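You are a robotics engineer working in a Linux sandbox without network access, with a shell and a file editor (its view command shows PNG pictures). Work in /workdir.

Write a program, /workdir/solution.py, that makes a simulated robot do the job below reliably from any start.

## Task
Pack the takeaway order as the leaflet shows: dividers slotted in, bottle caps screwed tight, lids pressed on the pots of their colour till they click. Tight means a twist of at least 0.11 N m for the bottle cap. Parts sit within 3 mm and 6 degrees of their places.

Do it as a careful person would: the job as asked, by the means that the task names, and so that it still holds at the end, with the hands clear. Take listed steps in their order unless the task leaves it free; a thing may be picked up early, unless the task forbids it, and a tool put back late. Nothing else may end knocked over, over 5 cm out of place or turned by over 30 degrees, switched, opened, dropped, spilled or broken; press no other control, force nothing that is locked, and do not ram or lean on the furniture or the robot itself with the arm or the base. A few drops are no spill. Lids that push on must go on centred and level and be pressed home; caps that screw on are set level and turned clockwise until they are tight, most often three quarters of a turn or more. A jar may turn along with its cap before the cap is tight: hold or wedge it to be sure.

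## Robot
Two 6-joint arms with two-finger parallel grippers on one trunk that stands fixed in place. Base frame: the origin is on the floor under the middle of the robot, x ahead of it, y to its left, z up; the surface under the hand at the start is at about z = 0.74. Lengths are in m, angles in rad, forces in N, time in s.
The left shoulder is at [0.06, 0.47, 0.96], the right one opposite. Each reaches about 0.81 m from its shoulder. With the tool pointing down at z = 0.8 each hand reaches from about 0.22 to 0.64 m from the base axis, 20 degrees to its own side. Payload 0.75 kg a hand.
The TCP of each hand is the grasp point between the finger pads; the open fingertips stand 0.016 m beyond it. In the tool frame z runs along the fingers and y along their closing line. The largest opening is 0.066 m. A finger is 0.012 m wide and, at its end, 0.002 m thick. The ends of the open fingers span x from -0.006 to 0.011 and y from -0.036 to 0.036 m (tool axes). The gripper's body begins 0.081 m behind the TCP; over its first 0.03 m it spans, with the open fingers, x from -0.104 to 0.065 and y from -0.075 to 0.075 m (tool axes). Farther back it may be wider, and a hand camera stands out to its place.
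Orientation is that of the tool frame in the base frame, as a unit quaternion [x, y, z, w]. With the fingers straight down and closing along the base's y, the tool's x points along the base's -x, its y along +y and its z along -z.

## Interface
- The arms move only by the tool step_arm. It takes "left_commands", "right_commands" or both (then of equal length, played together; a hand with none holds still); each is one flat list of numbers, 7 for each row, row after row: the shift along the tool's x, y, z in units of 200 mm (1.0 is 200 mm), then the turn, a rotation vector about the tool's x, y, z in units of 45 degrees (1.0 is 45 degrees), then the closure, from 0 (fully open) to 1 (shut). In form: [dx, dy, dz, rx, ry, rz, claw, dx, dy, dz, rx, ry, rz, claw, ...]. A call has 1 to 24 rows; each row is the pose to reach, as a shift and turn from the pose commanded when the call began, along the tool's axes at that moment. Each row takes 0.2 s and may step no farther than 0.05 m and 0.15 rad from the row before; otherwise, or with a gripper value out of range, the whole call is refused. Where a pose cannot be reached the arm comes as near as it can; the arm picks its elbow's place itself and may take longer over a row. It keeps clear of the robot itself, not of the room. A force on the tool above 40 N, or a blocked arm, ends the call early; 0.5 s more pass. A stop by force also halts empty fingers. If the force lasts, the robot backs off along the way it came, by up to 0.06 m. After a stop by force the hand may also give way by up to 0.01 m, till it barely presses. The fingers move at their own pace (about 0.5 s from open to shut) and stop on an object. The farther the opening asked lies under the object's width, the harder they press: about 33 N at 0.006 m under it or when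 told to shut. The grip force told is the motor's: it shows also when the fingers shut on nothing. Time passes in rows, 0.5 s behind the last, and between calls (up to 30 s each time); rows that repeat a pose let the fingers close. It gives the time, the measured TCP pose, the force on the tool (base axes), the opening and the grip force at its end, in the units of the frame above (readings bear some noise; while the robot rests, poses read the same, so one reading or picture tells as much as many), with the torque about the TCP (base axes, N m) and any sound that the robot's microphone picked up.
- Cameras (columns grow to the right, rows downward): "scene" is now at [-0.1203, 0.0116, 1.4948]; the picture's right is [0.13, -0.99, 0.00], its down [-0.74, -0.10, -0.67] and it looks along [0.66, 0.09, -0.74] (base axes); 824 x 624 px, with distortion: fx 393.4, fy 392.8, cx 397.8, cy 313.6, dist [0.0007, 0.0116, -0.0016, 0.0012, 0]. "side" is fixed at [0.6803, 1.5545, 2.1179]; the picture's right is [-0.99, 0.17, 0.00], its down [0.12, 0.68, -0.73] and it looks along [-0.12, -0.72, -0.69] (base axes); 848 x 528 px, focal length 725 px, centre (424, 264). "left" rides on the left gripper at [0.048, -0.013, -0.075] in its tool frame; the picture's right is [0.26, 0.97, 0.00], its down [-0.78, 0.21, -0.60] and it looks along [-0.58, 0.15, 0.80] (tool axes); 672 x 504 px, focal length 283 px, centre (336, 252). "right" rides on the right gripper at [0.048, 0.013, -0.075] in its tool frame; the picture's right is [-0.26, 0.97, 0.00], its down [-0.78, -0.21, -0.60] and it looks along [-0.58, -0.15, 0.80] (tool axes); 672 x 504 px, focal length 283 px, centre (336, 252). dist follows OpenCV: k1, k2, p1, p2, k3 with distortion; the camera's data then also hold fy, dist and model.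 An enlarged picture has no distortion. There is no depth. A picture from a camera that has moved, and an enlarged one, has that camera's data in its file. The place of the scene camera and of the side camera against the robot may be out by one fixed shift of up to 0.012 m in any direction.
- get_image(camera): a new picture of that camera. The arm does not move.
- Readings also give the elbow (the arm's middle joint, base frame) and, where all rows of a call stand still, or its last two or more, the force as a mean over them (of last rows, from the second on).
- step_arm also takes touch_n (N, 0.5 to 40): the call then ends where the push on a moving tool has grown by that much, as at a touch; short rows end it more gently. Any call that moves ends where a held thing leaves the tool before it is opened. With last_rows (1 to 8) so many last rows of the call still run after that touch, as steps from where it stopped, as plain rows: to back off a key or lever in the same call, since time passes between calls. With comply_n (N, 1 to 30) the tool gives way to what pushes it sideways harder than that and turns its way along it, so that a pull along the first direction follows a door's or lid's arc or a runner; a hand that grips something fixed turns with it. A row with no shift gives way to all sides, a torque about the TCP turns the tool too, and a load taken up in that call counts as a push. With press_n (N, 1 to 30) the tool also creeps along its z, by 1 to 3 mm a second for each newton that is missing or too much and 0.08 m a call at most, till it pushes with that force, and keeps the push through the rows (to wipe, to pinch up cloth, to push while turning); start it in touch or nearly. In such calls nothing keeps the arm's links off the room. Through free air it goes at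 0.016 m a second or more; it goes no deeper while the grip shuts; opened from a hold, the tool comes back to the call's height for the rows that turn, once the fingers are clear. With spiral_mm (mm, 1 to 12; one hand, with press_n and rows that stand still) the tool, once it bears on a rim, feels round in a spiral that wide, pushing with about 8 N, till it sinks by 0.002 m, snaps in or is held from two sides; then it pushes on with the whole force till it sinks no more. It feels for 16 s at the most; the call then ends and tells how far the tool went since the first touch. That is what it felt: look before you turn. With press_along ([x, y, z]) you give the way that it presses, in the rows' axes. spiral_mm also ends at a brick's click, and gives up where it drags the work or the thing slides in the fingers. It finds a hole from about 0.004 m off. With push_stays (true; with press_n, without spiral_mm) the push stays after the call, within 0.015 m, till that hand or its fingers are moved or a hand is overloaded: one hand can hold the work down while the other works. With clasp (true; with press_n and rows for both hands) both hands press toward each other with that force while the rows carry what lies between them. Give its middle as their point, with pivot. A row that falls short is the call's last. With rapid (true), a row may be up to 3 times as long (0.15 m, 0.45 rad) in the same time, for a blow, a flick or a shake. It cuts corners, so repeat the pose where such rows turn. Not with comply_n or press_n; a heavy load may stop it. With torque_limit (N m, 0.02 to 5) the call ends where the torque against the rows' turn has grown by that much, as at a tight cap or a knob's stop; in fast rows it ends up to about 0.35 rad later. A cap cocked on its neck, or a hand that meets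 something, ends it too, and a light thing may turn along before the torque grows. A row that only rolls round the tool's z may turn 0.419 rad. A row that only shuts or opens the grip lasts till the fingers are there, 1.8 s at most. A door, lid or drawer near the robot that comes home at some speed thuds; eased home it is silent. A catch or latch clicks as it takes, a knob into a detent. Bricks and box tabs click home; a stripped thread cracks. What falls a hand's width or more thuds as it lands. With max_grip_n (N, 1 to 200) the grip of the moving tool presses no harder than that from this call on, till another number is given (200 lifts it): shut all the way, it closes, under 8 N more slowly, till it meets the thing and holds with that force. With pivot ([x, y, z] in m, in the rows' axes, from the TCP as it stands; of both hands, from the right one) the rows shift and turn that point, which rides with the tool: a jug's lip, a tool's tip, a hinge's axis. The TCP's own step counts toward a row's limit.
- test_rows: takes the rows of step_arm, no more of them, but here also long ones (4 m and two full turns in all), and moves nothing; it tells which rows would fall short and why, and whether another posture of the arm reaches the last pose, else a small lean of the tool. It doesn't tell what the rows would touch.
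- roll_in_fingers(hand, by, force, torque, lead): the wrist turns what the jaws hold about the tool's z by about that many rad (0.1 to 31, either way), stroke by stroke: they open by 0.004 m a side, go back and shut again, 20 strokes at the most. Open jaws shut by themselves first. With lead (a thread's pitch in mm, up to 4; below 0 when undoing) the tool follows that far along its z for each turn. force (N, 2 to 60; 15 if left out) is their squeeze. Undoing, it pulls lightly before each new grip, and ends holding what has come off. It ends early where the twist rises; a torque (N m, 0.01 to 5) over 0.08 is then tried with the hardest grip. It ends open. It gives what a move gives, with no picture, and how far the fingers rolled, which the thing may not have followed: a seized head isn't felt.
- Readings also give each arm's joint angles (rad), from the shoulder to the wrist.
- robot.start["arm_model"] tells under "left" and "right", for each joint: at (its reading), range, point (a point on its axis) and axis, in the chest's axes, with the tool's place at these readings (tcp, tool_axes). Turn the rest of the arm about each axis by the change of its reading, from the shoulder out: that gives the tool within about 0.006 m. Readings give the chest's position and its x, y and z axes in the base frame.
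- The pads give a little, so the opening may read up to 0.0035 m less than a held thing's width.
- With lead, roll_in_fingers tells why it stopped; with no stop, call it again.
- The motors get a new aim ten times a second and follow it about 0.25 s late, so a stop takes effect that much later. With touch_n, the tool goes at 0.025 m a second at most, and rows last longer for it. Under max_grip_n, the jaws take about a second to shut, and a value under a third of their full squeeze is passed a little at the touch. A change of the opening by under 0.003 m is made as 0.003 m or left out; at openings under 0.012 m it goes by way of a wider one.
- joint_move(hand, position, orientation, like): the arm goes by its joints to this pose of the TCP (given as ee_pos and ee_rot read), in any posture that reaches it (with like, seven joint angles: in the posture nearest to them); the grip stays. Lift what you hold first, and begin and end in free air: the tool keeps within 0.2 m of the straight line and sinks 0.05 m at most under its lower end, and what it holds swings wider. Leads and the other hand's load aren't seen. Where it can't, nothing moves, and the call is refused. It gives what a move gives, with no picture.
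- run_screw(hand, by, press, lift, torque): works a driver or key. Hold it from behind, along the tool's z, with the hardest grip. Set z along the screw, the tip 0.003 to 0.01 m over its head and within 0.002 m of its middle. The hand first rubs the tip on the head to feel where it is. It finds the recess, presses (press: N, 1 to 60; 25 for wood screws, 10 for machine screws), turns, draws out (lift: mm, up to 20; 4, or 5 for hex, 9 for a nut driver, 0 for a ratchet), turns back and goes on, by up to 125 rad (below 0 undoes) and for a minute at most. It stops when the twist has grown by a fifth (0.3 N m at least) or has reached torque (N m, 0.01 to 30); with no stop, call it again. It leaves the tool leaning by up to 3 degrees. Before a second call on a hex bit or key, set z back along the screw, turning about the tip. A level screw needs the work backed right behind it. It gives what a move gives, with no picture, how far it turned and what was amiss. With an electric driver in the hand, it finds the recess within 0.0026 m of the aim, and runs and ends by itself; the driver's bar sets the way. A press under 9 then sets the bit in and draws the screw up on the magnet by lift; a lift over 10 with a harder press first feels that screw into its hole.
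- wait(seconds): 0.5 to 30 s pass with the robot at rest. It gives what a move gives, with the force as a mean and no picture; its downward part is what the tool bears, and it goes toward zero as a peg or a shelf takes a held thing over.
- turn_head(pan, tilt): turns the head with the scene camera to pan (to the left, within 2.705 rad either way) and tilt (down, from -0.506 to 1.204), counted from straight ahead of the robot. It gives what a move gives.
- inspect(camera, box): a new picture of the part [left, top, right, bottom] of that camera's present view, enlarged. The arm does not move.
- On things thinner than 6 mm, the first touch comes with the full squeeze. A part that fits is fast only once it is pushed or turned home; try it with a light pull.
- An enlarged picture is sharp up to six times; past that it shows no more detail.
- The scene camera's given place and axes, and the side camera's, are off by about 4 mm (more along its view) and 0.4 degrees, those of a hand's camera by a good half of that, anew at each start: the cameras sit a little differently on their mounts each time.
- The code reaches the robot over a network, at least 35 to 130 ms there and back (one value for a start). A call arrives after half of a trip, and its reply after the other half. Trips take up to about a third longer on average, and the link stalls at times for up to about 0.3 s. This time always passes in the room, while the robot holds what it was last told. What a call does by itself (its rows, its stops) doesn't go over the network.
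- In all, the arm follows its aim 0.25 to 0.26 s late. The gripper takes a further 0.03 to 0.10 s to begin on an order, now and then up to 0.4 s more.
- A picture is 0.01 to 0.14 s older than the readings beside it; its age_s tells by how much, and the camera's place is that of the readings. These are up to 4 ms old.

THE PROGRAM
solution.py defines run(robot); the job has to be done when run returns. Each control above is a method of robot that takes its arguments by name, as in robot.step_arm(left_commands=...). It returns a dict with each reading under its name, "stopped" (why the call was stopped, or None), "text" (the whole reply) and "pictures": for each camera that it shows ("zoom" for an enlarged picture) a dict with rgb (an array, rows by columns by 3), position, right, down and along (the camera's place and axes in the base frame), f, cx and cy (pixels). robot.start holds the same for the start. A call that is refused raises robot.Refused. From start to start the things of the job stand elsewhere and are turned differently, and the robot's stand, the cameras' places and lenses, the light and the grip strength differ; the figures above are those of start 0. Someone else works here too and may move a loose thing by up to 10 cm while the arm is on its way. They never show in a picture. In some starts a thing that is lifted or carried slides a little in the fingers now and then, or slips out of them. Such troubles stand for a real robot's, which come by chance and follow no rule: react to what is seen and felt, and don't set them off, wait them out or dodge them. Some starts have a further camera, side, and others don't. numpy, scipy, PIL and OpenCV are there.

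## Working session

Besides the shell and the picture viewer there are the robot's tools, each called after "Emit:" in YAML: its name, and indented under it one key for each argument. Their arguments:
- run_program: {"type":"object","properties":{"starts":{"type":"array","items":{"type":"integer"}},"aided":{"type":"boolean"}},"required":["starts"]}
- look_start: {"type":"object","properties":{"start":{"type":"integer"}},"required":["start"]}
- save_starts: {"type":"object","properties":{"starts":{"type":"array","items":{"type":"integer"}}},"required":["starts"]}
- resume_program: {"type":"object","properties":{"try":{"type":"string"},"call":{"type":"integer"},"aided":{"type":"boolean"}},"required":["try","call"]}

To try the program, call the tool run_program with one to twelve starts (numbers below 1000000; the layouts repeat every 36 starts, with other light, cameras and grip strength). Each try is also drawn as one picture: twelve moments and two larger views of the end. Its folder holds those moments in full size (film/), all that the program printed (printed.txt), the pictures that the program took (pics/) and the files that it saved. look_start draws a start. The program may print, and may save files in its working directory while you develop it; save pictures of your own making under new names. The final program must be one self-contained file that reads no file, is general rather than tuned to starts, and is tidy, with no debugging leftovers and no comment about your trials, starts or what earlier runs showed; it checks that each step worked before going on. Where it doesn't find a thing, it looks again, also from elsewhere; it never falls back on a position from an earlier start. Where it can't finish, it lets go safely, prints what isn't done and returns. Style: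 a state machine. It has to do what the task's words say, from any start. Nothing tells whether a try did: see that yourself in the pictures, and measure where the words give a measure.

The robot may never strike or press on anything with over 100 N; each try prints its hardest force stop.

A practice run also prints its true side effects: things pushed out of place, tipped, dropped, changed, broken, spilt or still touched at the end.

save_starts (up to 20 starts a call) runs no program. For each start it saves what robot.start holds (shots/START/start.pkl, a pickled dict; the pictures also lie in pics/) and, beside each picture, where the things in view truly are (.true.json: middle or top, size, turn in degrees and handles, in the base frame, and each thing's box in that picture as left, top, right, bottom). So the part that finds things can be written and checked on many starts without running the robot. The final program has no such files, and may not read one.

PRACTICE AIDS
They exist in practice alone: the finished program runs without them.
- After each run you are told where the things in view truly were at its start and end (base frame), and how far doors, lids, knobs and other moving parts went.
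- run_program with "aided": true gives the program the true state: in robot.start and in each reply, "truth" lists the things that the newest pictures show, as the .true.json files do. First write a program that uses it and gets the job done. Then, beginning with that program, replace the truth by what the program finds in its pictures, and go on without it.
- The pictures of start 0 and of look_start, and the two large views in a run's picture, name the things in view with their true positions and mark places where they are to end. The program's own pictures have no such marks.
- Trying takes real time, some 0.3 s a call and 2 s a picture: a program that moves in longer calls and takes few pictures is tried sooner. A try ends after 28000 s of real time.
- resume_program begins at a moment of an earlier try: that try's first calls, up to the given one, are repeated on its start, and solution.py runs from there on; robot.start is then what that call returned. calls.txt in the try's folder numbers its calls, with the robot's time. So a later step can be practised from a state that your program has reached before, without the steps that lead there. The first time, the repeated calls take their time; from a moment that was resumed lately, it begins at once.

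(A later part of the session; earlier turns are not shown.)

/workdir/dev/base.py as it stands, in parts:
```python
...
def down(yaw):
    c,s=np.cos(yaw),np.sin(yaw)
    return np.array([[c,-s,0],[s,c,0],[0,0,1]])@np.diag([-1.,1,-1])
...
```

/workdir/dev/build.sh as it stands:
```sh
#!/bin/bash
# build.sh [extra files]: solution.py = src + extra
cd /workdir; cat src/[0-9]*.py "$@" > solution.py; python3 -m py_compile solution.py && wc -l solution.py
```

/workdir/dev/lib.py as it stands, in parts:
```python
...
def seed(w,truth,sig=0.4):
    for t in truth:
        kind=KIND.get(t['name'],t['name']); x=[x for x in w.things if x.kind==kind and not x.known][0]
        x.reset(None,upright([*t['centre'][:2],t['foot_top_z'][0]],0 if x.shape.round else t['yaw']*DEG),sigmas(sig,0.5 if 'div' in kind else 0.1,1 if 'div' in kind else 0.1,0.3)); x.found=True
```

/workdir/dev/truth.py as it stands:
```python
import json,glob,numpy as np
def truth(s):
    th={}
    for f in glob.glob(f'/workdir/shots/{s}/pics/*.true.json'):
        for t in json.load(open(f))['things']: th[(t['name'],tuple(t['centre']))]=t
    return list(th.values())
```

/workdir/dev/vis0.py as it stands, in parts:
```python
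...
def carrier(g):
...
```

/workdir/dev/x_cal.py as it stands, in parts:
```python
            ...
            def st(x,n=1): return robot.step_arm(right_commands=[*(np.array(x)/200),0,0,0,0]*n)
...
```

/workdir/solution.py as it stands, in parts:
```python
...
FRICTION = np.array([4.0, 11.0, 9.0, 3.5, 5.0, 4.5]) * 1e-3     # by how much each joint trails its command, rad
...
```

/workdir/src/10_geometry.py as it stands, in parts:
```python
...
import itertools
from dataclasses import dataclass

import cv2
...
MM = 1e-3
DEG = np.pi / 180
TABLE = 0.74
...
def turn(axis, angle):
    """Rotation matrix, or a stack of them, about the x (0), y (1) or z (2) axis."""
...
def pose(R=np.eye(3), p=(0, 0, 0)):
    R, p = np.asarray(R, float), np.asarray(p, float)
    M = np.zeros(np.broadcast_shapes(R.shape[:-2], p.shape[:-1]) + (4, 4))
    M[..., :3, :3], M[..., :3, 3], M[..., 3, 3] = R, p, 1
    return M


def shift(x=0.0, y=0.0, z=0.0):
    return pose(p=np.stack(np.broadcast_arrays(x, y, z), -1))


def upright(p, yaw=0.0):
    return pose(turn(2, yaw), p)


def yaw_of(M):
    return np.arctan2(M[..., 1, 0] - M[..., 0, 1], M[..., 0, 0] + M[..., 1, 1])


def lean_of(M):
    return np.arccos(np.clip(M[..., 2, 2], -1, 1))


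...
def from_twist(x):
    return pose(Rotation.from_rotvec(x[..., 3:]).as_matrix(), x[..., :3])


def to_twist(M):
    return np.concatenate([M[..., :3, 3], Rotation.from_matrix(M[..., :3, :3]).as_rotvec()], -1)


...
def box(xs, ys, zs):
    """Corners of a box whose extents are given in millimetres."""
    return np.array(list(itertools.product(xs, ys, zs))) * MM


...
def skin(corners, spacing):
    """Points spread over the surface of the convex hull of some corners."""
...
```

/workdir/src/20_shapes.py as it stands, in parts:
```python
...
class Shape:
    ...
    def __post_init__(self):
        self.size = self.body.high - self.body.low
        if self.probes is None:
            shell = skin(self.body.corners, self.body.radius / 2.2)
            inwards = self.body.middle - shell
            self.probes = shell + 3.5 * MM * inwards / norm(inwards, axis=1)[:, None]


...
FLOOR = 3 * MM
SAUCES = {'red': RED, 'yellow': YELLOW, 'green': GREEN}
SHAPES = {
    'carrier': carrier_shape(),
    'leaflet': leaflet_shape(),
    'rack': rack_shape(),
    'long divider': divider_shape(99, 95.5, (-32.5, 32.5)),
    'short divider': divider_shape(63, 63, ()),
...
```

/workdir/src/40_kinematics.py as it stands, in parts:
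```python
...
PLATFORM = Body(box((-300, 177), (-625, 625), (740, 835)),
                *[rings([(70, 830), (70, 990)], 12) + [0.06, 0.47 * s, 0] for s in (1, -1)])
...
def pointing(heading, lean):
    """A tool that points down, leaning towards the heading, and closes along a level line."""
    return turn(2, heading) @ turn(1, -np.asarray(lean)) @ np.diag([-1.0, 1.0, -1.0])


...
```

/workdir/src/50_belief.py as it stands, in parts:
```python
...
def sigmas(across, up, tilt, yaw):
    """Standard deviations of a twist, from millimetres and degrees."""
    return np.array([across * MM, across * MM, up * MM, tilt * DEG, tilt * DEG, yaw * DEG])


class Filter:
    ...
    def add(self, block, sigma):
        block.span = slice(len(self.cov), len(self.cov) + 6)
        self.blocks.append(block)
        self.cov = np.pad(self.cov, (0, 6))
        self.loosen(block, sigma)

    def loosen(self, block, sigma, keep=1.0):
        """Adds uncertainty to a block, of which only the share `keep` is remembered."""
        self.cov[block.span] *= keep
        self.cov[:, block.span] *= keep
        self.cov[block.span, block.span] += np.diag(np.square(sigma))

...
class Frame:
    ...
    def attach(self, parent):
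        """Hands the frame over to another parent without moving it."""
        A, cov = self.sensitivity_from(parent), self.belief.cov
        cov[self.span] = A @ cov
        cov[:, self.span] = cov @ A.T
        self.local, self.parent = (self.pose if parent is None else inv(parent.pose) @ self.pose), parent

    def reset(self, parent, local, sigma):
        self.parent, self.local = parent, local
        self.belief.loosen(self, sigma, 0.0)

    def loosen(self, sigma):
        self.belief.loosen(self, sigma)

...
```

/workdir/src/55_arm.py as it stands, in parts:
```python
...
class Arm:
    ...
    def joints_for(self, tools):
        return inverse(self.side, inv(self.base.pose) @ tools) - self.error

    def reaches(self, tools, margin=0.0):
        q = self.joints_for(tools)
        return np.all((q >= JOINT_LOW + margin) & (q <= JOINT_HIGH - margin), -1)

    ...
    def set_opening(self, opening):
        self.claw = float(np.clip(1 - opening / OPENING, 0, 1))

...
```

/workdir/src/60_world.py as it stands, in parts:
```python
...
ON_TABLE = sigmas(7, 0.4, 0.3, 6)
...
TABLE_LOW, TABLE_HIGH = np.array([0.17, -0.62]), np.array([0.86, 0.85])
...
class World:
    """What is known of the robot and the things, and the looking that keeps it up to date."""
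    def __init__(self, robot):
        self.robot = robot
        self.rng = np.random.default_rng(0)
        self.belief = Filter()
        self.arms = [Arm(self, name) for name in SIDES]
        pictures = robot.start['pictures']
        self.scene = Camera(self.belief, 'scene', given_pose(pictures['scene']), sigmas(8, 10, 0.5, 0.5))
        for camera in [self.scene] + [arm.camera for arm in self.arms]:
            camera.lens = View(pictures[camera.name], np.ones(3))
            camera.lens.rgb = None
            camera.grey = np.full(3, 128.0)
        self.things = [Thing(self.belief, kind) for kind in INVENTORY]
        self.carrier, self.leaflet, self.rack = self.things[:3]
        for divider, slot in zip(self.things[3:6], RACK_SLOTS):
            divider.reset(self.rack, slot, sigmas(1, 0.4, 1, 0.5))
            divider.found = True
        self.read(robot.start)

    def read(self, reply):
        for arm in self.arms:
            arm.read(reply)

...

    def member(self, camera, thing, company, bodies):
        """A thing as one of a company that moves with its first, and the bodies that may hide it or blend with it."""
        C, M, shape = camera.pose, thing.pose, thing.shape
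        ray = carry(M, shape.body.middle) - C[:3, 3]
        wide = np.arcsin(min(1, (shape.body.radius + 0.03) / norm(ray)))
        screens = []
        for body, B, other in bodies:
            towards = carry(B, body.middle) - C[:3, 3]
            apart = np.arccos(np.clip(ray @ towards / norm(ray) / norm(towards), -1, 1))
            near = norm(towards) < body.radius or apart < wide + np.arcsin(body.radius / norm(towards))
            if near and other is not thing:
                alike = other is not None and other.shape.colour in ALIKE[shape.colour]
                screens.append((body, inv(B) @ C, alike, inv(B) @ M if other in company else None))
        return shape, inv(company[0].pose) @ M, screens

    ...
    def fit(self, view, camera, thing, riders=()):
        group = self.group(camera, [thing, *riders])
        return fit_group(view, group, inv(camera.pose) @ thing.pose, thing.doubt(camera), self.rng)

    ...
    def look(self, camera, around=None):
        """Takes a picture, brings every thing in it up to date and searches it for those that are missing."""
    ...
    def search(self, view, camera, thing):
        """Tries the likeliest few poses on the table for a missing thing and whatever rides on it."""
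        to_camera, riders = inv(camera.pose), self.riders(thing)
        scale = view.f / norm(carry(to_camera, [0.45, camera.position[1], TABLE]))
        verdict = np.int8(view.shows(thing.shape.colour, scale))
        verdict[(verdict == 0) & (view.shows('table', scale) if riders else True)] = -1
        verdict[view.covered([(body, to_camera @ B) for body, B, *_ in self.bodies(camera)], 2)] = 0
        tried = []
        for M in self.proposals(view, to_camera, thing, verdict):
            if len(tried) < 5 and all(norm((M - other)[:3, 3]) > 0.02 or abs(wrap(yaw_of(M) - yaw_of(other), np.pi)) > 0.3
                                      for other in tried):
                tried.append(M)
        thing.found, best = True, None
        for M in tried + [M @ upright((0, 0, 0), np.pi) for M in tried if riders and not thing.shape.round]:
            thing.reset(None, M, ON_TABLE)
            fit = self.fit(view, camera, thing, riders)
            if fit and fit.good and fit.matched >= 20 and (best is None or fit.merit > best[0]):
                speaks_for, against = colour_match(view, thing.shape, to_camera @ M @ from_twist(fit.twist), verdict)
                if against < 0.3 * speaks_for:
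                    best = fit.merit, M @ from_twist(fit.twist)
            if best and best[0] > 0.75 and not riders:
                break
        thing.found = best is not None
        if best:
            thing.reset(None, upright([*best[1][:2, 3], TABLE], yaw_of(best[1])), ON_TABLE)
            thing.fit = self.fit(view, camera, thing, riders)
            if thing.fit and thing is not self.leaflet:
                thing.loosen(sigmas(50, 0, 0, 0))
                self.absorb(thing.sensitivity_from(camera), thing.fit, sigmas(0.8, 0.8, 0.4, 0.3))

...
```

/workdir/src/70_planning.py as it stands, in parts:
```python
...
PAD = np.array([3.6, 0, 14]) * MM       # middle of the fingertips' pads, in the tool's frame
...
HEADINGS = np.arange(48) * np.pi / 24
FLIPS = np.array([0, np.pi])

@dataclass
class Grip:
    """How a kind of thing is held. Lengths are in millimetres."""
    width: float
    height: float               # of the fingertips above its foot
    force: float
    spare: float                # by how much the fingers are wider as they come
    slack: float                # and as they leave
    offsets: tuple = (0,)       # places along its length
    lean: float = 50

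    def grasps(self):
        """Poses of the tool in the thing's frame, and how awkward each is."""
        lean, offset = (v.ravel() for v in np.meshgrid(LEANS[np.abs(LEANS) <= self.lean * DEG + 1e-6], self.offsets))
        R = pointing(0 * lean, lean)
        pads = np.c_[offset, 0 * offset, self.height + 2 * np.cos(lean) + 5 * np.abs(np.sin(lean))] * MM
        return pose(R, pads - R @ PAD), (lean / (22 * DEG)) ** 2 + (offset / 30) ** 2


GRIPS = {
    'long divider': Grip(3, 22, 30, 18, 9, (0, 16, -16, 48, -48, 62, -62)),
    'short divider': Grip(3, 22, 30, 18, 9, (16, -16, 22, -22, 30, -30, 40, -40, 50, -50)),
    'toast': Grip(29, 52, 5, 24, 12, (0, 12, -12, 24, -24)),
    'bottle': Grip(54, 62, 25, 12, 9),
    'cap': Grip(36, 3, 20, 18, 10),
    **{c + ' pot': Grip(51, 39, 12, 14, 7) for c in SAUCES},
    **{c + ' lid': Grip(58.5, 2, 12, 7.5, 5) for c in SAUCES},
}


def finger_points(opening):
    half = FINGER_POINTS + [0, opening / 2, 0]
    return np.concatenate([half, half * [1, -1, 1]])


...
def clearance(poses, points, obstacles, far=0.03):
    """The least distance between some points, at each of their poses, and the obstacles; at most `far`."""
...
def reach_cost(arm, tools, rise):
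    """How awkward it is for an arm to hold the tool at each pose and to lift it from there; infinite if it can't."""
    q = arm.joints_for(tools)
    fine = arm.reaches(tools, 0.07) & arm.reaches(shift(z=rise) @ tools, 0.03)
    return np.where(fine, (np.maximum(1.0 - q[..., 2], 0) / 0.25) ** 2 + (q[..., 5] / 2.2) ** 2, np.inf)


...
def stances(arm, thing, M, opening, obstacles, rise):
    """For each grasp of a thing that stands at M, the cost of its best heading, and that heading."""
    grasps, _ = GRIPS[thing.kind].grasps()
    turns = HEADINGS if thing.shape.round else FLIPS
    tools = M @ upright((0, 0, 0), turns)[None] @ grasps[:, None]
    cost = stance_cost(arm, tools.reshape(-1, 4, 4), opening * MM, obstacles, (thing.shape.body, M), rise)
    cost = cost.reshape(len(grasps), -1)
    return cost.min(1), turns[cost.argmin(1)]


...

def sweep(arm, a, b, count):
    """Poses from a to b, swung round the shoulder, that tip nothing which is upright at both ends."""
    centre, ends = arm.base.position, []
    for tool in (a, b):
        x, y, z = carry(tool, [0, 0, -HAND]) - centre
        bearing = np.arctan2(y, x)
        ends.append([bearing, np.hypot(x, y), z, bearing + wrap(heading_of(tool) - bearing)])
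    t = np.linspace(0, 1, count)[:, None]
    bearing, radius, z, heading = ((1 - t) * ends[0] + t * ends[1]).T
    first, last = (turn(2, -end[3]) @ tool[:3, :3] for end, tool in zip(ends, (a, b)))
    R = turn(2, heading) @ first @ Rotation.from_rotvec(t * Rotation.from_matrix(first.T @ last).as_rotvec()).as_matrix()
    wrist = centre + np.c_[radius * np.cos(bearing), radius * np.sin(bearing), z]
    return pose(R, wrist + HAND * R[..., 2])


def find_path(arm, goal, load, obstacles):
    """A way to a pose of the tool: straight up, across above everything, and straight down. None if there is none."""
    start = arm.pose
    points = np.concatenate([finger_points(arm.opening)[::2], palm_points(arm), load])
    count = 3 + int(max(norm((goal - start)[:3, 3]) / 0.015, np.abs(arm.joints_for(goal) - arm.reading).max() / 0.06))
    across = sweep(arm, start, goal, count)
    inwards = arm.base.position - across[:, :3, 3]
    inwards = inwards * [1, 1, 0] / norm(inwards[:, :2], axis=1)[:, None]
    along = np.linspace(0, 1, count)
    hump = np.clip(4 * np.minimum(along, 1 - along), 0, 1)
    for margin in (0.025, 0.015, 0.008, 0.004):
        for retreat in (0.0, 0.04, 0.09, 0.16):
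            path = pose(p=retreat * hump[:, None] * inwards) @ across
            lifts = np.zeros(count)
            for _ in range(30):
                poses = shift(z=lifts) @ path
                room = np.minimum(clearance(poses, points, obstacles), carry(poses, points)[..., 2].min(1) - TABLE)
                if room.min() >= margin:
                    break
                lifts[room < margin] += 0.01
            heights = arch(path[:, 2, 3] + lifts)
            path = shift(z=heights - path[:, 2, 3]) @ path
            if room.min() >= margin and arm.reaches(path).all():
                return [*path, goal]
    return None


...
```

```bash
cd /workdir && python3 - <<'E'
import re
s=open('src/70_planning.py').read()
a=s.index('@dataclass\nclass Plan:'); b=s.index('def sweep(')
s=s[:a]+s[b:]
s=s.replace('''            if room.min() >= margin and arm.reaches(path).all():
                return [*path, goal]''','''            if room.min() >= margin and arm.reaches(path).all():
                return path''')
s=s.replace('"""A way to a pose of the tool: straight up, across above everything, and straight down. None if there is none."""','"""A way across everything, from straight above the tool to straight above a goal. None if there is none."""')
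open('src/70_planning.py','w').write(s)
E
cat > src/75_order.py <<'E'


# ------------------------------------------------------------------------------------------------------- order

COLUMNS = (-65, 0, 65)
CAP_SEAT = 109 * MM
LID_SEAT = 45 * MM


@dataclass(eq=False)
class Slot:
    """A place that the leaflet shows: in the carrier, or on the thing in the slot below."""
    kind: str
    place: np.ndarray
    below: 'Slot' = None
    thing: Thing = None
    done: bool = False
    tries: int = 0


def leaflet_steps():
    """The leaflet's steps, each a list of slots that may be filled in any order."""
    def in_carrier(kind, x, y, yaw=0):
        return Slot(kind, upright((x * MM, y * MM, FLOOR), yaw * DEG))

    bottles = [in_carrier('bottle', x, 32.5) for x in COLUMNS]
    pots = [in_carrier(colour + ' pot', x, -32.5) for colour, x in zip(SAUCES, COLUMNS)]
    return [[in_carrier('long divider', 0, 0)],
            [in_carrier('short divider', x, 0, 90) for x in (-32.5, 32.5)],
            [in_carrier('toast', x, 0, 90) for x in (-117, 117)],
            bottles,
            [Slot('cap', shift(z=CAP_SEAT), bottle) for bottle in bottles],
            pots,
            [Slot(colour + ' lid', shift(z=LID_SEAT), pot) for colour, pot in zip(SAUCES, pots)]]


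@dataclass
class Move:
    """One arm takes one thing to a place: in the frame of `onto`, or on the table if that is None."""
    cost: float
    thing: Thing = None
    arm: Arm = None
    grasp: np.ndarray = None    # the tool in the thing's frame
    pick_turn: float = 0.0      # of that frame about the thing's axis, where it stands
    set_turn: float = 0.0       # and where it is to go
    onto: Thing = None
    place: np.ndarray = None
    slot: Slot = None

    @property
    def source(self):
        return level(self.thing.pose) @ spin(self.pick_turn)

    @property
    def target(self):
        return level(self.place if self.onto is None else self.onto.pose @ self.place) @ spin(self.set_turn)


class Planner:
    """Chooses moves from what the world holds at one moment."""

    def __init__(self, world):
        self.world = world
        self.pickings = {}

    def picking(self, arm, thing):
        if (arm, thing) not in self.pickings:
            grip = GRIPS[thing.kind]
            self.pickings[arm, thing] = stances(arm, thing, level(thing.pose), grip.width + grip.spare,
                                                self.world.obstacles(thing), grip.rise)
        return self.pickings[arm, thing]

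    def setting(self, arm, thing, M, obstacles=None):
        grip = GRIPS[thing.kind]
        obstacles = self.world.obstacles(thing) if obstacles is None else obstacles
        return stances(arm, thing, level(M), grip.width + grip.slack, obstacles, 0.05)

    @staticmethod
    def join(arm, thing, picking, setting):
        grasps, awkward = GRIPS[thing.kind].grasps()
        cost = awkward + picking[0] + setting[0]
        k = cost.argmin()
        return Move(cost[k], thing, arm, grasps[k], picking[1][k], setting[1][k])

    def free_things(self, kind):
        return [thing for thing in self.world.things if thing.kind == kind and thing.known and not thing.slot]

    def fill(self, slot):
        """The best first move towards filling a slot."""
        onto = slot.below.thing if slot.below else self.world.carrier
        things, best = self.free_things(slot.kind), Move(np.inf)
        settings = {arm: self.setting(arm, things[0], onto.pose @ slot.place) for arm in self.world.arms}
        for arm, thing in itertools.product(self.world.arms, things):
            move = self.join(arm, thing, self.picking(arm, thing), settings[arm])
            if move.cost < best.cost:
                best = replace(move, onto=onto, place=slot.place, slot=slot)
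        if best.cost > RELAY_COST + 4 and 'divider' not in slot.kind:
            for thing in things:
                best = min(best, self.relay(thing, settings), key=lambda move: move.cost)
        return best

    def relay(self, thing, settings):
        """A move to a free spot on the table from which another grasp can take the thing on."""
        grasps, awkward = GRIPS[thing.kind].grasps()
        first = min(self.world.arms, key=lambda arm: (awkward + self.picking(arm, thing)[0]).min())
        second = min(self.world.arms, key=lambda arm: (awkward + settings[arm][0]).min())
        spots = self.free_spots(thing)
        turns = HEADINGS[::4] if thing.shape.round else FLIPS
        tools = spots[:, None, None] @ spin(turns)[None, :, None] @ grasps[None, None]
        bound = sum((reach_cost(arm, tools, 0.05).min(1) + awkward + other).min(1)
                    for arm, other in ((first, self.picking(first, thing)[0]), (second, settings[second][0])))
        best, grip = Move(np.inf), GRIPS[thing.kind]
        for k in np.argsort(bound)[:12]:
            if bound[k] + RELAY_COST < best.cost:
                there = [stances(arm, thing, spots[k], grip.width + grip.spare, self.world.obstacles(thing), grip.rise)
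                         for arm in (first, second)]
                move = self.join(first, thing, self.picking(first, thing), there[0])
                cost = RELAY_COST + move.cost + self.join(second, thing, there[1], settings[second]).cost
                if cost < best.cost:
                    best = replace(move, cost=cost, place=spots[k])
        return best

    def free_spots(self, thing):
        """Poses on the table with room round them."""
        x, y = np.meshgrid(*[np.arange(a, b, 0.025) for a, b in zip(TABLE_LOW, TABLE_HIGH)])
        yaws = np.zeros(1) if thing.shape.round else np.arange(6) * np.pi / 6
        spots = upright(np.c_[x.ravel(), y.ravel(), np.full(x.size, TABLE)][:, None], yaws).reshape(-1, 4, 4)
        spots = spots[self.world.on_table(carry(spots, thing.shape.body.corners)).all(1)]
        return spots[clearance(spots, thing.shape.skin, self.world.obstacles(thing)) > 0.022]


RELAY_COST = 6.0
E
python3 - <<'E'
s=open('/workdir/src/10_geometry.py').read()
s=s.replace("from dataclasses import dataclass\n","from dataclasses import dataclass, replace\nfrom enum import Enum, auto\n")
s=s.replace('''def yaw_of(M):''','''def spin(yaw):
    return pose(turn(2, yaw))


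def level(M):
    return upright(M[:3, 3], yaw_of(M))


def yaw_of(M):''')
open('/workdir/src/10_geometry.py','w').write(s)
s=open('/workdir/src/20_shapes.py').read()
s=s.replace('''        self.size = self.body.high - self.body.low
''','''        self.size = self.body.high - self.body.low
        self.skin = skin(self.body.corners, max(10 * MM, self.body.radius / 10))
''')
open('/workdir/src/20_shapes.py','w').write(s)
s=open('/workdir/src/60_world.py').read()
s=s.replace('''    def member(self, camera''','''    def obstacles(self, *but):
        standing = [t for t in self.things if t.known and not t.carried_by and t not in but]
        return [(PLATFORM, np.eye(4))] + [(t.shape.body, t.pose) for t in standing]

    def on_table(self, points):
        """Whether points lie over that part of the table which is spanned by the things that have stood on it."""
        feet = [carry(t.pose, t.shape.body.corners)[:, :2] for t in self.things if t.known and t.parent is None]
        feet = np.concatenate(feet + [self.table])
        hull = ConvexHull(feet)
        self.table = feet[hull.vertices]
        return np.all(points[..., :2] @ hull.equations[:, :2].T + hull.equations[:, 2] < 0, -1)

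    def member(self, camera''')
s=s.replace('''        self.read(robot.start)
''','''        self.table = np.zeros((0, 2))
        self.read(robot.start)
''')
s=s.replace("M @ upright((0, 0, 0), np.pi)","M @ spin(np.pi)")
open('/workdir/src/60_world.py','w').write(s)
s=open('/workdir/src/70_planning.py').read()
s=s.replace("M @ upright((0, 0, 0), turns)[None]","M @ spin(turns)[None]")
s=s.replace('''    offsets: tuple = (0,)       # places along its length
''','''    rise: float                 # from where they hold it to where they are clear of it, in metres
    offsets: tuple = (0,)       # places along its length
''')
a=s.index("GRIPS = {"); b=s.index("def finger_points")
s=s[:a]+'''GRIPS = {
    'long divider': Grip(3, 22, 30, 18, 9, 0.04, (0, 16, -16, 48, -48, 62, -62)),
    'short divider': Grip(3, 22, 30, 18, 9, 0.04, (16, -16, 22, -22, 30, -30, 40, -40, 50, -50)),
    'toast': Grip(29, 52, 5, 24, 12, 0.05, (0, 12, -12, 24, -24)),
    'bottle': Grip(54, 62, 25, 12, 9, 0.07),
    'cap': Grip(36, 3, 20, 18, 10, 0.035),
    **{c + ' pot': Grip(51, 39, 12, 14, 7, 0.035) for c in SAUCES},
    **{c + ' lid': Grip(58.5, 2, 12, 7.5, 5, 0.03) for c in SAUCES},
}


'''+s[b:]
open('/workdir/src/70_planning.py','w').write(s)
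E
cat > src/80_job.py <<'E'


# --------------------------------------------------------------------------------------------------------- job

class Trouble(Exception):
    """A step didn't work out."""


class State(Enum):
    SURVEY = auto()
    ARRANGE = auto()
    CHOOSE = auto()
    APPROACH = auto()
    GRIP = auto()
    CARRY = auto()
    SET = auto()
    SCREW = auto()
    RELEASE = auto()
    PRESS = auto()
    CHECK = auto()
    REVIEW = auto()
    RECOVER = auto()
    GIVE_UP = auto()
    DONE = auto()


TABLE_VIEWS = [box((200, 800), (-600, 820), (740, 860))] + [box((200, 800), ys, (740, 800))
                                                            for ys in ((-220, 380), (-620, -100), (260, 840))]


def watching(target, at):
    """A pose of the tool from which the hand's camera has a target in view, clear of the fingers."""
    d = np.subtract(target, at)
    return pose(pointing(np.arctan2(d[1], d[0]), np.arctan2(np.hypot(*d[:2]), -d[2]) - 22 * DEG), at)


class Job:
    def __init__(self, robot):
        self.world = World(robot)
        self.steps = leaflet_steps()
        self.state = State.SURVEY
        self.move = None
        self.parked = set()

    def run(self):
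        while self.state is not State.DONE:
            self.step()

    def step(self):
        try:
            self.state = getattr(self, self.state.name.lower())()
        except Trouble as trouble:
            print(f'{self.state.name.lower()}: {trouble}')
            self.state = State.RECOVER

    # ---- motion

    def go(self, arm, path, gentle=True, **options):
        self.parked.discard(arm)
        reply = arm.go(path, gentle, **options)
        if reply['stopped']:
            raise Trouble(reply['stopped'])
        return reply

    def travel(self, arm, goal):
        """Takes the tool, over everything, to straight above a goal."""
        load = carry(arm.held.local, arm.held.shape.skin) if arm.held else np.zeros((0, 3))
        path = find_path(arm, goal, load, self.world.obstacles())
        if path is None:
            raise Trouble('there is no free way')
        if path[0, 2, 3] > arm.pose[2, 3] + 8 * MM:
            self.go(arm, path[:1])
        self.go(arm, path[1:])

    def park(self, arm):
        if arm not in self.parked:
            self.travel(arm, watching([0.43, 0.08, 0.76], [0.25, 0.48 * arm.side, 1.1]))
            self.parked.add(arm)

    def other(self, arm):
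        return self.world.arms[arm is self.world.arms[0]]

    def settle(self, arm, frame, goal, tolerance, tries=4):
        """Brings a frame that is fixed in the tool to a goal, to within a tolerance sideways."""
        tool = goal @ inv(frame)
        for _ in range(tries):
            self.go(arm, [tool], gentle=norm((arm.pose - tool)[:3, 3]) > 0.015)
            if norm((arm.pose @ frame - goal)[:2, 3]) < tolerance:
                break

    # ---- states

    def survey(self):
        world = self.world
        for arm in world.arms:
            self.park(arm)
        for region in TABLE_VIEWS:
            world.look(world.scene, region)
        for arm in world.arms:
            world.look(arm.camera)
        missing = [thing.kind for thing in world.things if not thing.known]
        if missing:
            raise Trouble(f'not found: {missing}')
        return State.CHOOSE if self.move else State.ARRANGE

    def arrange(self):
        """Either long side of the carrier may be its back: takes the one that leaves the hands more room."""
        world, planner = self.world, Planner(self.world)
        costs = []
        for flip in FLIPS:
            obstacles, cost = [(PLATFORM, np.eye(4)), (world.carrier.shape.body, world.carrier.pose)], 0.0
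            for slot in itertools.chain(*self.steps):
                M = world.carrier.pose @ spin(flip) @ (slot.below.place if slot.below else np.eye(4)) @ slot.place
                thing = planner.free_things(slot.kind)[0]
                awkward = GRIPS[slot.kind].grasps()[1]
                cost += min(100, *[(awkward + planner.setting(arm, thing, M, obstacles)[0]).min() for arm in world.arms])
                obstacles.append((thing.shape.body, M))
            costs.append(cost)
        for slot in itertools.chain(*self.steps):
            if not slot.below:
                slot.place = spin(FLIPS[np.argmin(costs)]) @ slot.place
        return State.CHOOSE

    def choose(self):
        """Of the leaflet's present step, the slot that is hardest to fill comes first."""
        for step in self.steps:
            planner = Planner(self.world)
            moves = [planner.fill(slot) for slot in step if not slot.done]
            if moves:
                self.move = max(moves, key=lambda move: move.cost)
                if self.move.thing is None:
                    raise Trouble(f'no hand can bring the {step[0].kind} to its place')
                return State.APPROACH
        return State.REVIEW

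    def approach(self):
        move, world = self.move, self.world
        arm, thing, grip = move.arm, move.thing, GRIPS[move.thing.kind]
        self.park(self.other(arm))
        arm.set_opening((grip.width + grip.spare) * MM)
        planned = thing.position
        self.travel(arm, shift(z=grip.rise) @ move.source @ move.grasp)
        for _ in range(3):
            world.look(arm.camera)
            if not thing.known or not (thing.fit and thing.fit.good) or norm(thing.position - planned) > 0.015:
                raise Trouble(f'the {thing.kind} is not where it was')
            hover = shift(z=grip.rise) @ move.source
            if norm((arm.pose @ inv(move.grasp) - hover)[:3, 3]) < 8 * MM:
                break
            self.settle(arm, inv(move.grasp), hover, 2 * MM)
        return State.GRIP

    def grip(self):
        move, world = self.move, self.world
        arm, thing, grip = move.arm, move.thing, GRIPS[move.thing.kind]
        source, frame = move.source, inv(move.grasp)
        self.settle(arm, frame, shift(z=thing.shape.size[2] - grip.height * MM + 6 * MM) @ source, 1.2 * MM)
        self.settle(arm, frame, source, 1.2 * MM, tries=2)
        arm.grip(0, max_grip_n=grip.force)
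        if not -5 < arm.opening / MM - grip.width < 3 or arm.opening < 0.5 * MM:
            raise Trouble(f'the fingers have missed the {thing.kind}')
        off = to_twist(move.grasp @ inv(arm.pose) @ source)
        thing.reset(arm, frame @ from_twist(off * [1, 0, 1, 0, 1, 0]), np.array([1, 0.5, 1, 15, 25, 10]) * MM)
        arm.held = thing
        self.go(arm, [shift(z=0.03) @ arm.pose])
        world.look(arm.camera)
        return State.CARRY

    def entry(self):
        """How far above its place the held thing is clear of what it goes into."""
        kind = self.move.thing.kind
        return 0.012 if self.move.onto is None else 0.02 if self.move.slot.below else 0.04 if 'long' in kind else 0.046

    def carry(self):
        move, world = self.move, self.world
        arm, thing = move.arm, move.thing
        self.travel(arm, shift(z=self.entry()) @ move.target @ inv(thing.local))
        world.look(arm.camera)
        for _ in range(4):
            self.settle(arm, thing.local, shift(z=self.entry()) @ move.target, 0.8 * MM)
            if 'divider' in thing.kind:
                for camera in (world.scene, self.other(arm).camera):
                    world.look(camera, carry(world.carrier.pose, box((-140, 140), (-70, 70), (0, 90))))
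            world.look(arm.camera)
            if norm((thing.pose - move.target)[:2, 3]) < 1.2 * MM:
                break
        return State.SET

    def set(self):
        move, world = self.move, self.world
        arm, thing = move.arm, move.thing
        for height in (self.entry() - 0.005, self.entry() - 0.016, 0.003, -0.001):
            if height < (thing.pose - move.target)[2, 3]:
                self.settle(arm, thing.local, shift(z=height) @ move.target, 0.6 * MM, 3 if height > self.entry() - 0.006 else 1)
                if (thing.pose - move.target)[2, 3] > height + 4 * MM:
                    raise Trouble(f'the {thing.kind} does not go in')
        return State.SCREW if thing.kind == 'cap' and move.slot else State.RELEASE

    def screw(self):
        return State.RELEASE

    def release(self):
        move, world = self.move, self.world
        arm, thing, grip = move.arm, move.thing, GRIPS[move.thing.kind]
        arm.lag = np.clip(arm.lag, -FRICTION, FRICTION)
        arm.grip((grip.width + grip.slack) * MM)
        arm.held = None
        thing.attach(move.onto)
        thing.loosen(sigmas(1, 1.5, 1.5, 1))
        self.go(arm, [shift(z=grip.rise) @ arm.pose])
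        return State.CHECK

    def check(self):
        move, world = self.move, self.world
        world.look(move.arm.camera)
        if move.slot:
            move.slot.thing, move.thing.slot, move.slot.done = move.thing, move.slot, True
        return State.CHOOSE

    def review(self):
        for arm in self.world.arms:
            self.park(arm)
        return State.DONE

    def recover(self):
        return State.DONE
E
cat > dev/harness.py <<'E'


# ---- development harness
import pickle, time, io, base64, zlib, traceback
np.set_printoptions(precision=4, suppress=True, linewidth=200)
RESUME=None
class Recorder:
    def __init__(s, robot):
        s.robot=robot; s.start=robot.start; s.Refused=robot.Refused; s.log=[('start',{},s.pack(robot.start))]; s.truth=robot.start.get('truth'); s.n=0; s.spent=0; s.marks=[]; s.notes=[]; s.clock=robot.start.get('clock',0)
    def pack(s,r):
        r=dict(r)
        if r.get('pictures'): r['pictures']={k:{**p,'rgb':cv2.imencode('.png',p['rgb'],[cv2.IMWRITE_PNG_COMPRESSION,1])[1].tobytes()} for k,p in r['pictures'].items()}
        return r
    def __getattr__(s,name):
        f=getattr(s.robot,name)
        def call(**kw):
            t=time.time(); r=f(**kw); s.spent+=time.time()-t; s.n+=1; s.log.append((name,kw,s.pack(r))); s.clock=r.get('clock',s.clock); s.last=r
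            if 'truth' in r: s.truth=r['truth']
            return r
        return call
    def save(s,**extra):
        pickle.dump(dict(log=s.log,marks=s.marks,notes=s.notes,**extra),open('log.pkl','wb'))
def freeze(job):
    names={id(v):('shape',k) for k,v in SHAPES.items()}
    class P(pickle.Pickler):
        def persistent_id(s,o):
            if o is job.world.robot: return ('robot',0)
            if isinstance(o,type) and globals().get(o.__name__) is o and o.__module__==Job.__module__: return ('class',o.__name__)
            if isinstance(o,State): return ('state',o.name)
            return names.get(id(o))
    f=io.BytesIO(); P(f,2).dump(job); return zlib.compress(f.getvalue(),1)
def thaw(data,robot):
    class U(pickle.Unpickler):
        def persistent_load(s,p): return {'robot':lambda k:robot,'shape':SHAPES.get,'class':globals().get,'state':lambda k:State[k]}[p[0]](p[1])
    return U(io.BytesIO(zlib.decompress(data))).load()
def note(job,*a):
    r=job.world.robot; r.notes.append('%4d %6.1f '%(r.n,r.clock)+' '.join(map(str,a)))
def drive(job,stop=lambda job:False):
    r=job.world.robot
    try:
        while job.state is not State.DONE and not stop(job):
            r.marks.append((r.n,job.state.name,freeze(job)))
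            m=job.move; st=job.state
            job.step()
            m=job.move
            if m and m.thing:
                t=m.thing; extra=''
                if st is State.CHOOSE: extra='%s cost %.1f lean %.0f off %.0f %s'%(m.arm.name,m.cost,lean_of(m.grasp@pose(turn(0,np.pi)))/DEG,carry(m.grasp,PAD)[0]/MM,'' if m.slot else 'RELAY')
                elif st is State.GRIP: extra='open %.1f inhand %s'%(m.arm.opening/MM,(to_twist(m.grasp@t.local)/np.repeat([MM,DEG],3)).round(1))
                elif st.name in('CARRY','SET','CHECK','SCREW','PRESS'):
                    e=to_twist(inv(m.target)@t.pose)/np.repeat([MM,DEG],3); extra='err %s'%e.round(1)
                if t.fit and st is not State.CHOOSE: extra+=' fit %d/%d'%(t.fit.matched,t.fit.expected)
                note(job,st.name,t.kind,extra)
            else: note(job,st.name)
    except Exception: print(traceback.format_exc()[-1500:])
    r.marks.append((r.n,job.state.name,freeze(job)))
def begin(robot):
    robot=Recorder(robot)
    if RESUME:
        robot.n=RESUME[0]; return thaw(base64.b64decode(RESUME[1]),robot)
    return Job(robot)
def finish(job):
    r=job.world.robot; r.save(first=RESUME[0] if RESUME else 0); open('notes.txt','w').write('\n'.join(r.notes)+'\n'); print('calls',r.n,'clock',r.clock,'done',sum(s.done for st in job.steps for s in st))
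E
cat > dev/x_run.py <<'E'
def run(robot):
    job=begin(robot); drive(job); finish(job)
E
cat > /tmp/p2.py <<'E'
exec(open('/workdir/dev/lib.py').read())
exec(open('/workdir/dev/truth.py').read())
exec(open('/workdir/dev/harness.py').read())
class Fake:
    def __init__(s,n): s.start=pickle.load(open(f'/workdir/shots/{n}/start.pkl','rb'))
for n in map(int,sys.argv[1:]):
    job=Job(Fake(n)); w=job.world
    for t in w.things: t.found=False; t.parent=None
    tr=truth(n); seed(w,tr)
    t0=time.time()
    for t in w.things[3:]:
        if not t.known: t.reset(None,upright([.5,-.3+.07*w.rng.uniform(-1,1),TABLE]),ON_TABLE); t.found=True
    job.arrange(); out=[]
    thaw(freeze(job),w.robot)
    while True:
        try:
            if job.choose() is not State.APPROACH: break
        except Trouble as e: out.append(str(e)); break
        m=job.move; a=m.arm; g=GRIPS[m.thing.kind]
        a.opening=(g.width+g.spare)*MM; goal=shift(z=g.rise)@m.source@m.grasp
        p=find_path(a,goal,np.zeros((0,3)),w.obstacles()); a.reading=a.joints_for(goal)
        m.thing.reset(a,inv(m.grasp),ON_TABLE); goal=shift(z=job.entry())@m.target@m.grasp
        p2=find_path(a,goal,carry(m.thing.local,m.thing.shape.skin),w.obstacles()); a.reading=a.joints_for(goal)
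        out.append('%s%s:%s%.0f@%.0f%s%s'%(m.thing.kind[:2],m.thing.kind[-1],a.name[0],m.cost,lean_of(m.grasp@pose(turn(0,np.pi)))/DEG,'' if m.slot else 'R','!' if p is None or p2 is None else ''))
        m.thing.reset(m.onto,m.place,ON_TABLE)
        if m.slot: m.slot.thing,m.thing.slot,m.slot.done=m.thing,m.slot,True
        if len(out)>30: break
    print(n,'%.0fs'%(time.time()-t0),' '.join(out))
E
export OMP_NUM_THREADS=1 OPENBLAS_NUM_THREADS=1; (python3 /tmp/p2.py 0 1 2 3 4 > /tmp/o1 2>&1 &  python3 /tmp/p2.py 5 6 7 8 9 > /tmp/o2 2>&1; wait); cat /tmp/o1 /tmp/o2
```

```text
0 12s lor:r3@22 shr:l9@50! shr:r2@22 tot:l4@29 tot:l0@0 boe:l1@15 boe:l0@8 boe:l0@8 cap:l1@22 cap:l0@8 cap:l0@0 ret:r4@36 grt:l3@22 yet:l2@15 red:r5@36 grd:r4@8 yed:r3@22
1 5s lor:r3@29 no hand can bring the short divider to its place
2 14s lor:l8@43! shr:r2@22 shr:r2@22 tot:l9@0R tot:r3@29 tot:l0@0 boe:l0@0 boe:l0@0 boe:l0@0 cap:l0@8 cap:l0@0 cap:l0@8 yet:r2@22 grt:r2@22 ret:r2@22 grd:r4@22 red:r3@22 yed:r3@22
3 10s lor:r3@29 shr:l3@29 shr:r3@22 tot:l7@0R tot:r0@8 tot:l1@8 boe:l4@36 boe:l1@22 boe:l1@15 cap:l2@22 cap:l4@36 cap:l2@15 grt:r8@29 ret:r4@36 yet:r2@22 grd:r9@0R red:r6@36 grd:l3@22 yed:r3@22
4 8s lor:l9@36 shr:l4@29 shr:l5@36 tot:l3@29 tot:l0@0 boe:l1@15 boe:l0@8 boe:l2@29 cap:l2@22 cap:l0@8 cap:l0@0 yet:r10@50 ret:r10@8R no hand can bring the red pot to its place
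5 15s lor:l8@43 shr:l7@29 shr:l7@43 tot:l0@0 tot:l0@8 boe:l0@0 boe:l0@0 boe:l1@15 cap:l0@0 cap:l0@0 cap:l0@0 grt:r8@0R ret:r8@8R yet:r3@36 grt:l2@8 ret:l2@8 grd:r8@50 yed:r5@29 red:l2@8
6 13s lor:r1@8 shr:r2@15 shr:r1@8 tot:l17@36R tot:r6@36 tot:l0@0 boe:l2@29 boe:l1@15 boe:l2@29 cap:r1@15 cap:r1@22 cap:l0@8 ret:r2@22 grt:r2@15 yet:r2@15 red:r3@22 grd:r2@8 yed:r2@8
7 6s lor:r2@15 shr:r12@43 shr:r2@8 tot:l17@36R tot:r5@36 no hand can bring the toast to its place
8 4s lor:r6@43 shr:l5@36 shr:l5@43 tot:l10@22 no hand can bring the toast to its place
9 17s lor:l1@15 shr:l1@8 shr:l1@8 tot:l0@0 tot:l0@0 boe:l0@0 boe:l0@0 boe:l1@22 cap:l0@0 cap:l0@0 cap:l1@8 yet:r9@29R ret:r10@29R grt:l5@36 ret:l2@15 yet:l1@8 grd:r9@15R yed:r10@22R yed:l3@22 red:l3@15 grd:l2@8
```

```bash
cd /workdir && dev/build.sh dev/harness.py dev/x_run.py
```

```text
1715 solution.py
```

Emit:
run_program:
  starts: [6,9]
  aided: true

```text
start 6: the program ran to its end; ended at 117 s after 104 calls; force stops 0; side effects: none; picture: runs/009_start6/film.png
truly, at the start (base frame, m): takeaway carrier middle [0.433, -0.006, 0.757], turned -86.0 degrees; long divider middle [0.328, -0.281, 0.766], turned -88.0 degrees; short divider middle [0.248, -0.285, 0.766], turned -88.0 degrees; short divider middle [0.288, -0.283, 0.766], turned -88.0 degrees; ayran bottle middle [0.533, 0.249, 0.8], turned -108.0 degrees; ayran bottle middle [0.594, 0.148, 0.8], turned 123.0 degrees; ayran bottle middle [0.708, 0.345, 0.8], turned 41.0 degrees; relish pot middle [0.419, -0.339, 0.766], turned -151.0 degrees; mustard pot middle [0.581, -0.148, 0.766], turned -45.0 degrees; herb dip pot middle [0.457, -0.228, 0.766], turned 101.0 degrees; wrapped toast middle [0.384, 0.274, 0.78], turned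 180.0 degrees; wrapped toast middle [0.413, 0.429, 0.78], turned 159.0 degrees; bottle cap middle [0.37, 0.175, 0.747], turned 83.0 degrees; bottle cap middle [0.308, -0.016, 0.747], turned -79.0 degrees; bottle cap middle [0.309, 0.122, 0.747], turned 29.0 degrees; red pot lid middle [0.307, -0.084, 0.745], turned -2.0 degrees
truly, at the end (base frame, m): takeaway carrier middle [0.436, -0.006, 0.757], turned -86.0 degrees; long divider middle [0.435, -0.006, 0.762], turned -86.0 degrees; short divider middle [0.437, -0.038, 0.762], turned -176.0 degrees; short divider middle [0.434, 0.026, 0.762], turned 4.0 degrees; ayran bottle middle [0.533, 0.249, 0.8], turned -108.0 degrees; ayran bottle middle [0.594, 0.148, 0.8], turned 123.0 degrees; ayran bottle middle [0.708, 0.345, 0.8], turned 41.0 degrees; relish pot middle [0.419, -0.339, 0.766], turned -151.0 degrees; mustard pot middle [0.581, -0.148, 0.766], turned -45.0 degrees; herb dip pot middle [0.457, -0.228, 0.766], turned 101.0 degrees; wrapped toast middle [0.384, 0.274, 0.78], turned 180.0 degrees; wrapped toast middle [0.413, 0.429, 0.78], turned 159.0 degrees; bottle cap middle [0.37, 0.175, 0.747], turned 83.0 degrees; bottle cap middle [0.308, -0.016, 0.747], turned -79.0 degrees; bottle cap middle [0.309, 0.122, 0.747], turned 29.0 degrees; red pot lid middle [0.307, -0.084, 0.745], turned -2.0 degrees
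choose: no hand can bring the toast to its place
calls 104 clock 117.1 done 3

start 9: the program ran to its end; ended at 18 s after 9 calls; force stops 0; side effects: none; picture: runs/009_start9/film.png
truly, at the start (base frame, m): takeaway carrier middle [0.456, 0.255, 0.757], turned -177.0 degrees; long divider middle [0.339, -0.097, 0.766], turned -91.0 degrees; short divider middle [0.259, -0.096, 0.766], turned -91.0 degrees; short divider middle [0.299, -0.097, 0.766], turned -91.0 degrees; ayran bottle middle [0.564, 0.077, 0.8], turned 3.0 degrees; ayran bottle middle [0.506, 0.448, 0.8], turned -164.0 degrees; ayran bottle middle [0.557, 0.643, 0.8], turned 52.0 degrees; relish pot middle [0.505, -0.323, 0.766], turned -10.0 degrees; mustard pot middle [0.678, -0.203, 0.766], turned 85.0 degrees; herb dip pot middle [0.572, -0.012, 0.766], turned -116.0 degrees; wrapped toast middle [0.329, 0.496, 0.78], turned 53.0 degrees; wrapped toast middle [0.329, 0.594, 0.78], turned 170.0 degrees; bottle cap middle [0.236, 0.275, 0.747], turned -171.0 degrees; bottle cap middle [0.393, 0.681, 0.747], turned 63.0 degrees; bottle cap middle [0.282, 0.707, 0.747], turned 55.0 degrees; red pot lid middle [0.418, -0.023, 0.745], turned 155.0 degrees
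truly, at the end (base frame, m): takeaway carrier middle [0.456, 0.255, 0.757], turned -177.0 degrees; long divider middle [0.339, -0.097, 0.766], turned -91.0 degrees; short divider middle [0.259, -0.096, 0.766], turned -91.0 degrees; short divider middle [0.299, -0.097, 0.766], turned -91.0 degrees; ayran bottle middle [0.564, 0.077, 0.8], turned 3.0 degrees; ayran bottle middle [0.506, 0.448, 0.8], turned -164.0 degrees; ayran bottle middle [0.557, 0.643, 0.8], turned 52.0 degrees; relish pot middle [0.505, -0.323, 0.766], turned -10.0 degrees; mustard pot middle [0.678, -0.203, 0.766], turned 85.0 degrees; herb dip pot middle [0.572, -0.012, 0.766], turned -116.0 degrees; wrapped toast middle [0.329, 0.496, 0.78], turned 53.0 degrees; wrapped toast middle [0.329, 0.594, 0.78], turned 170.0 degrees; bottle cap middle [0.236, 0.275, 0.747], turned -171.0 degrees; bottle cap middle [0.393, 0.681, 0.747], turned 63.0 degrees; bottle cap middle [0.282, 0.707, 0.747], turned 55.0 degrees; red pot lid middle [0.418, -0.023, 0.745], turned 155.0 degrees
survey: not found: ['toast', 'toast']
calls 9 clock 11.0 done 0
```

```bash
cd /workdir; cat runs/009_start6/notes.txt; ls runs/009_start6/pics | wc -l; ls runs/009_start9/pics
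```

```text
   8   10.4 SURVEY
   8   10.4 ARRANGE
   8   10.4 CHOOSE long divider right cost 1.1 lean 8 off -16 
  12   26.6 APPROACH long divider  fit 93/113
  17   31.0 GRIP long divider open 1.8 inhand [-0.1 -0.1  1.7 -0.   1.1 -0.2] fit 32/48
  28   39.2 CARRY long divider err [ 0.3  0.6 35.6  0.5 -0.2 -0.1] fit 27/48
  33   44.5 SET long divider err [-1.  -0.1  0.5  0.2  0.   0. ] fit 27/48
  35   47.5 RELEASE long divider  fit 27/48
  36   47.5 CHECK long divider err [-0.8 -0.2  0.9  0.1 -0.4  0.2] fit 113/125
  36   47.5 CHOOSE short divider right cost 2.2 lean 22 off 16 
  41   53.6 APPROACH short divider  fit 92/103
  50   61.0 GRIP short divider open 2.1 inhand [ 3.3 -0.1  1.7  0.1 -0.9 -0.1] fit 45/60
  59   70.3 CARRY short divider err [-0.4 -0.4 47.4 -0.2  0.4  0.2] fit 47/61
  64   75.6 SET short divider err [-1.4 -1.7  2.  -0.2  0.4 -0. ] fit 47/61
  66   78.4 RELEASE short divider  fit 47/61
  67   78.4 CHECK short divider err [-0.9 -4.1  2.2 -4.8  0.3 -0.2] fit 100/100
  67   78.4 CHOOSE short divider right cost 1.2 lean 8 off -22 
  72   87.1 APPROACH short divider  fit 95/114
  80   94.3 GRIP short divider open 2.1 inhand [-0.1 -0.  -0.4  0.1  0.5 -0.2] fit 43/59
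  97  109.4 CARRY short divider err [ 0.7  0.6 44.6  0.1 -0.1 -0.2] fit 38/59
 101  115.0 SET short divider err [ 1.4 -0.1  0.7  0.2 -0.2  0.1] fit 38/59
 103  117.1 RELEASE short divider  fit 38/59
 104  117.1 CHECK short divider err [-2.4 -2.8 -5.9 -3.4  0.9  0.1] fit 58/73
 104  117.1 CHOOSE
 104  117.1 RECOVER
80
000_left.json
000_left.png
000_right.json
000_right.png
000_scene.json
000_scene.png
000_side.json
000_side.png
005_zoom.json
005_zoom.png
006_zoom.json
006_zoom.png
007_zoom.json
007_zoom.png
009_zoom.json
009_zoom.png
010_left.json
010_left.png
011_right.json
011_right.png
```

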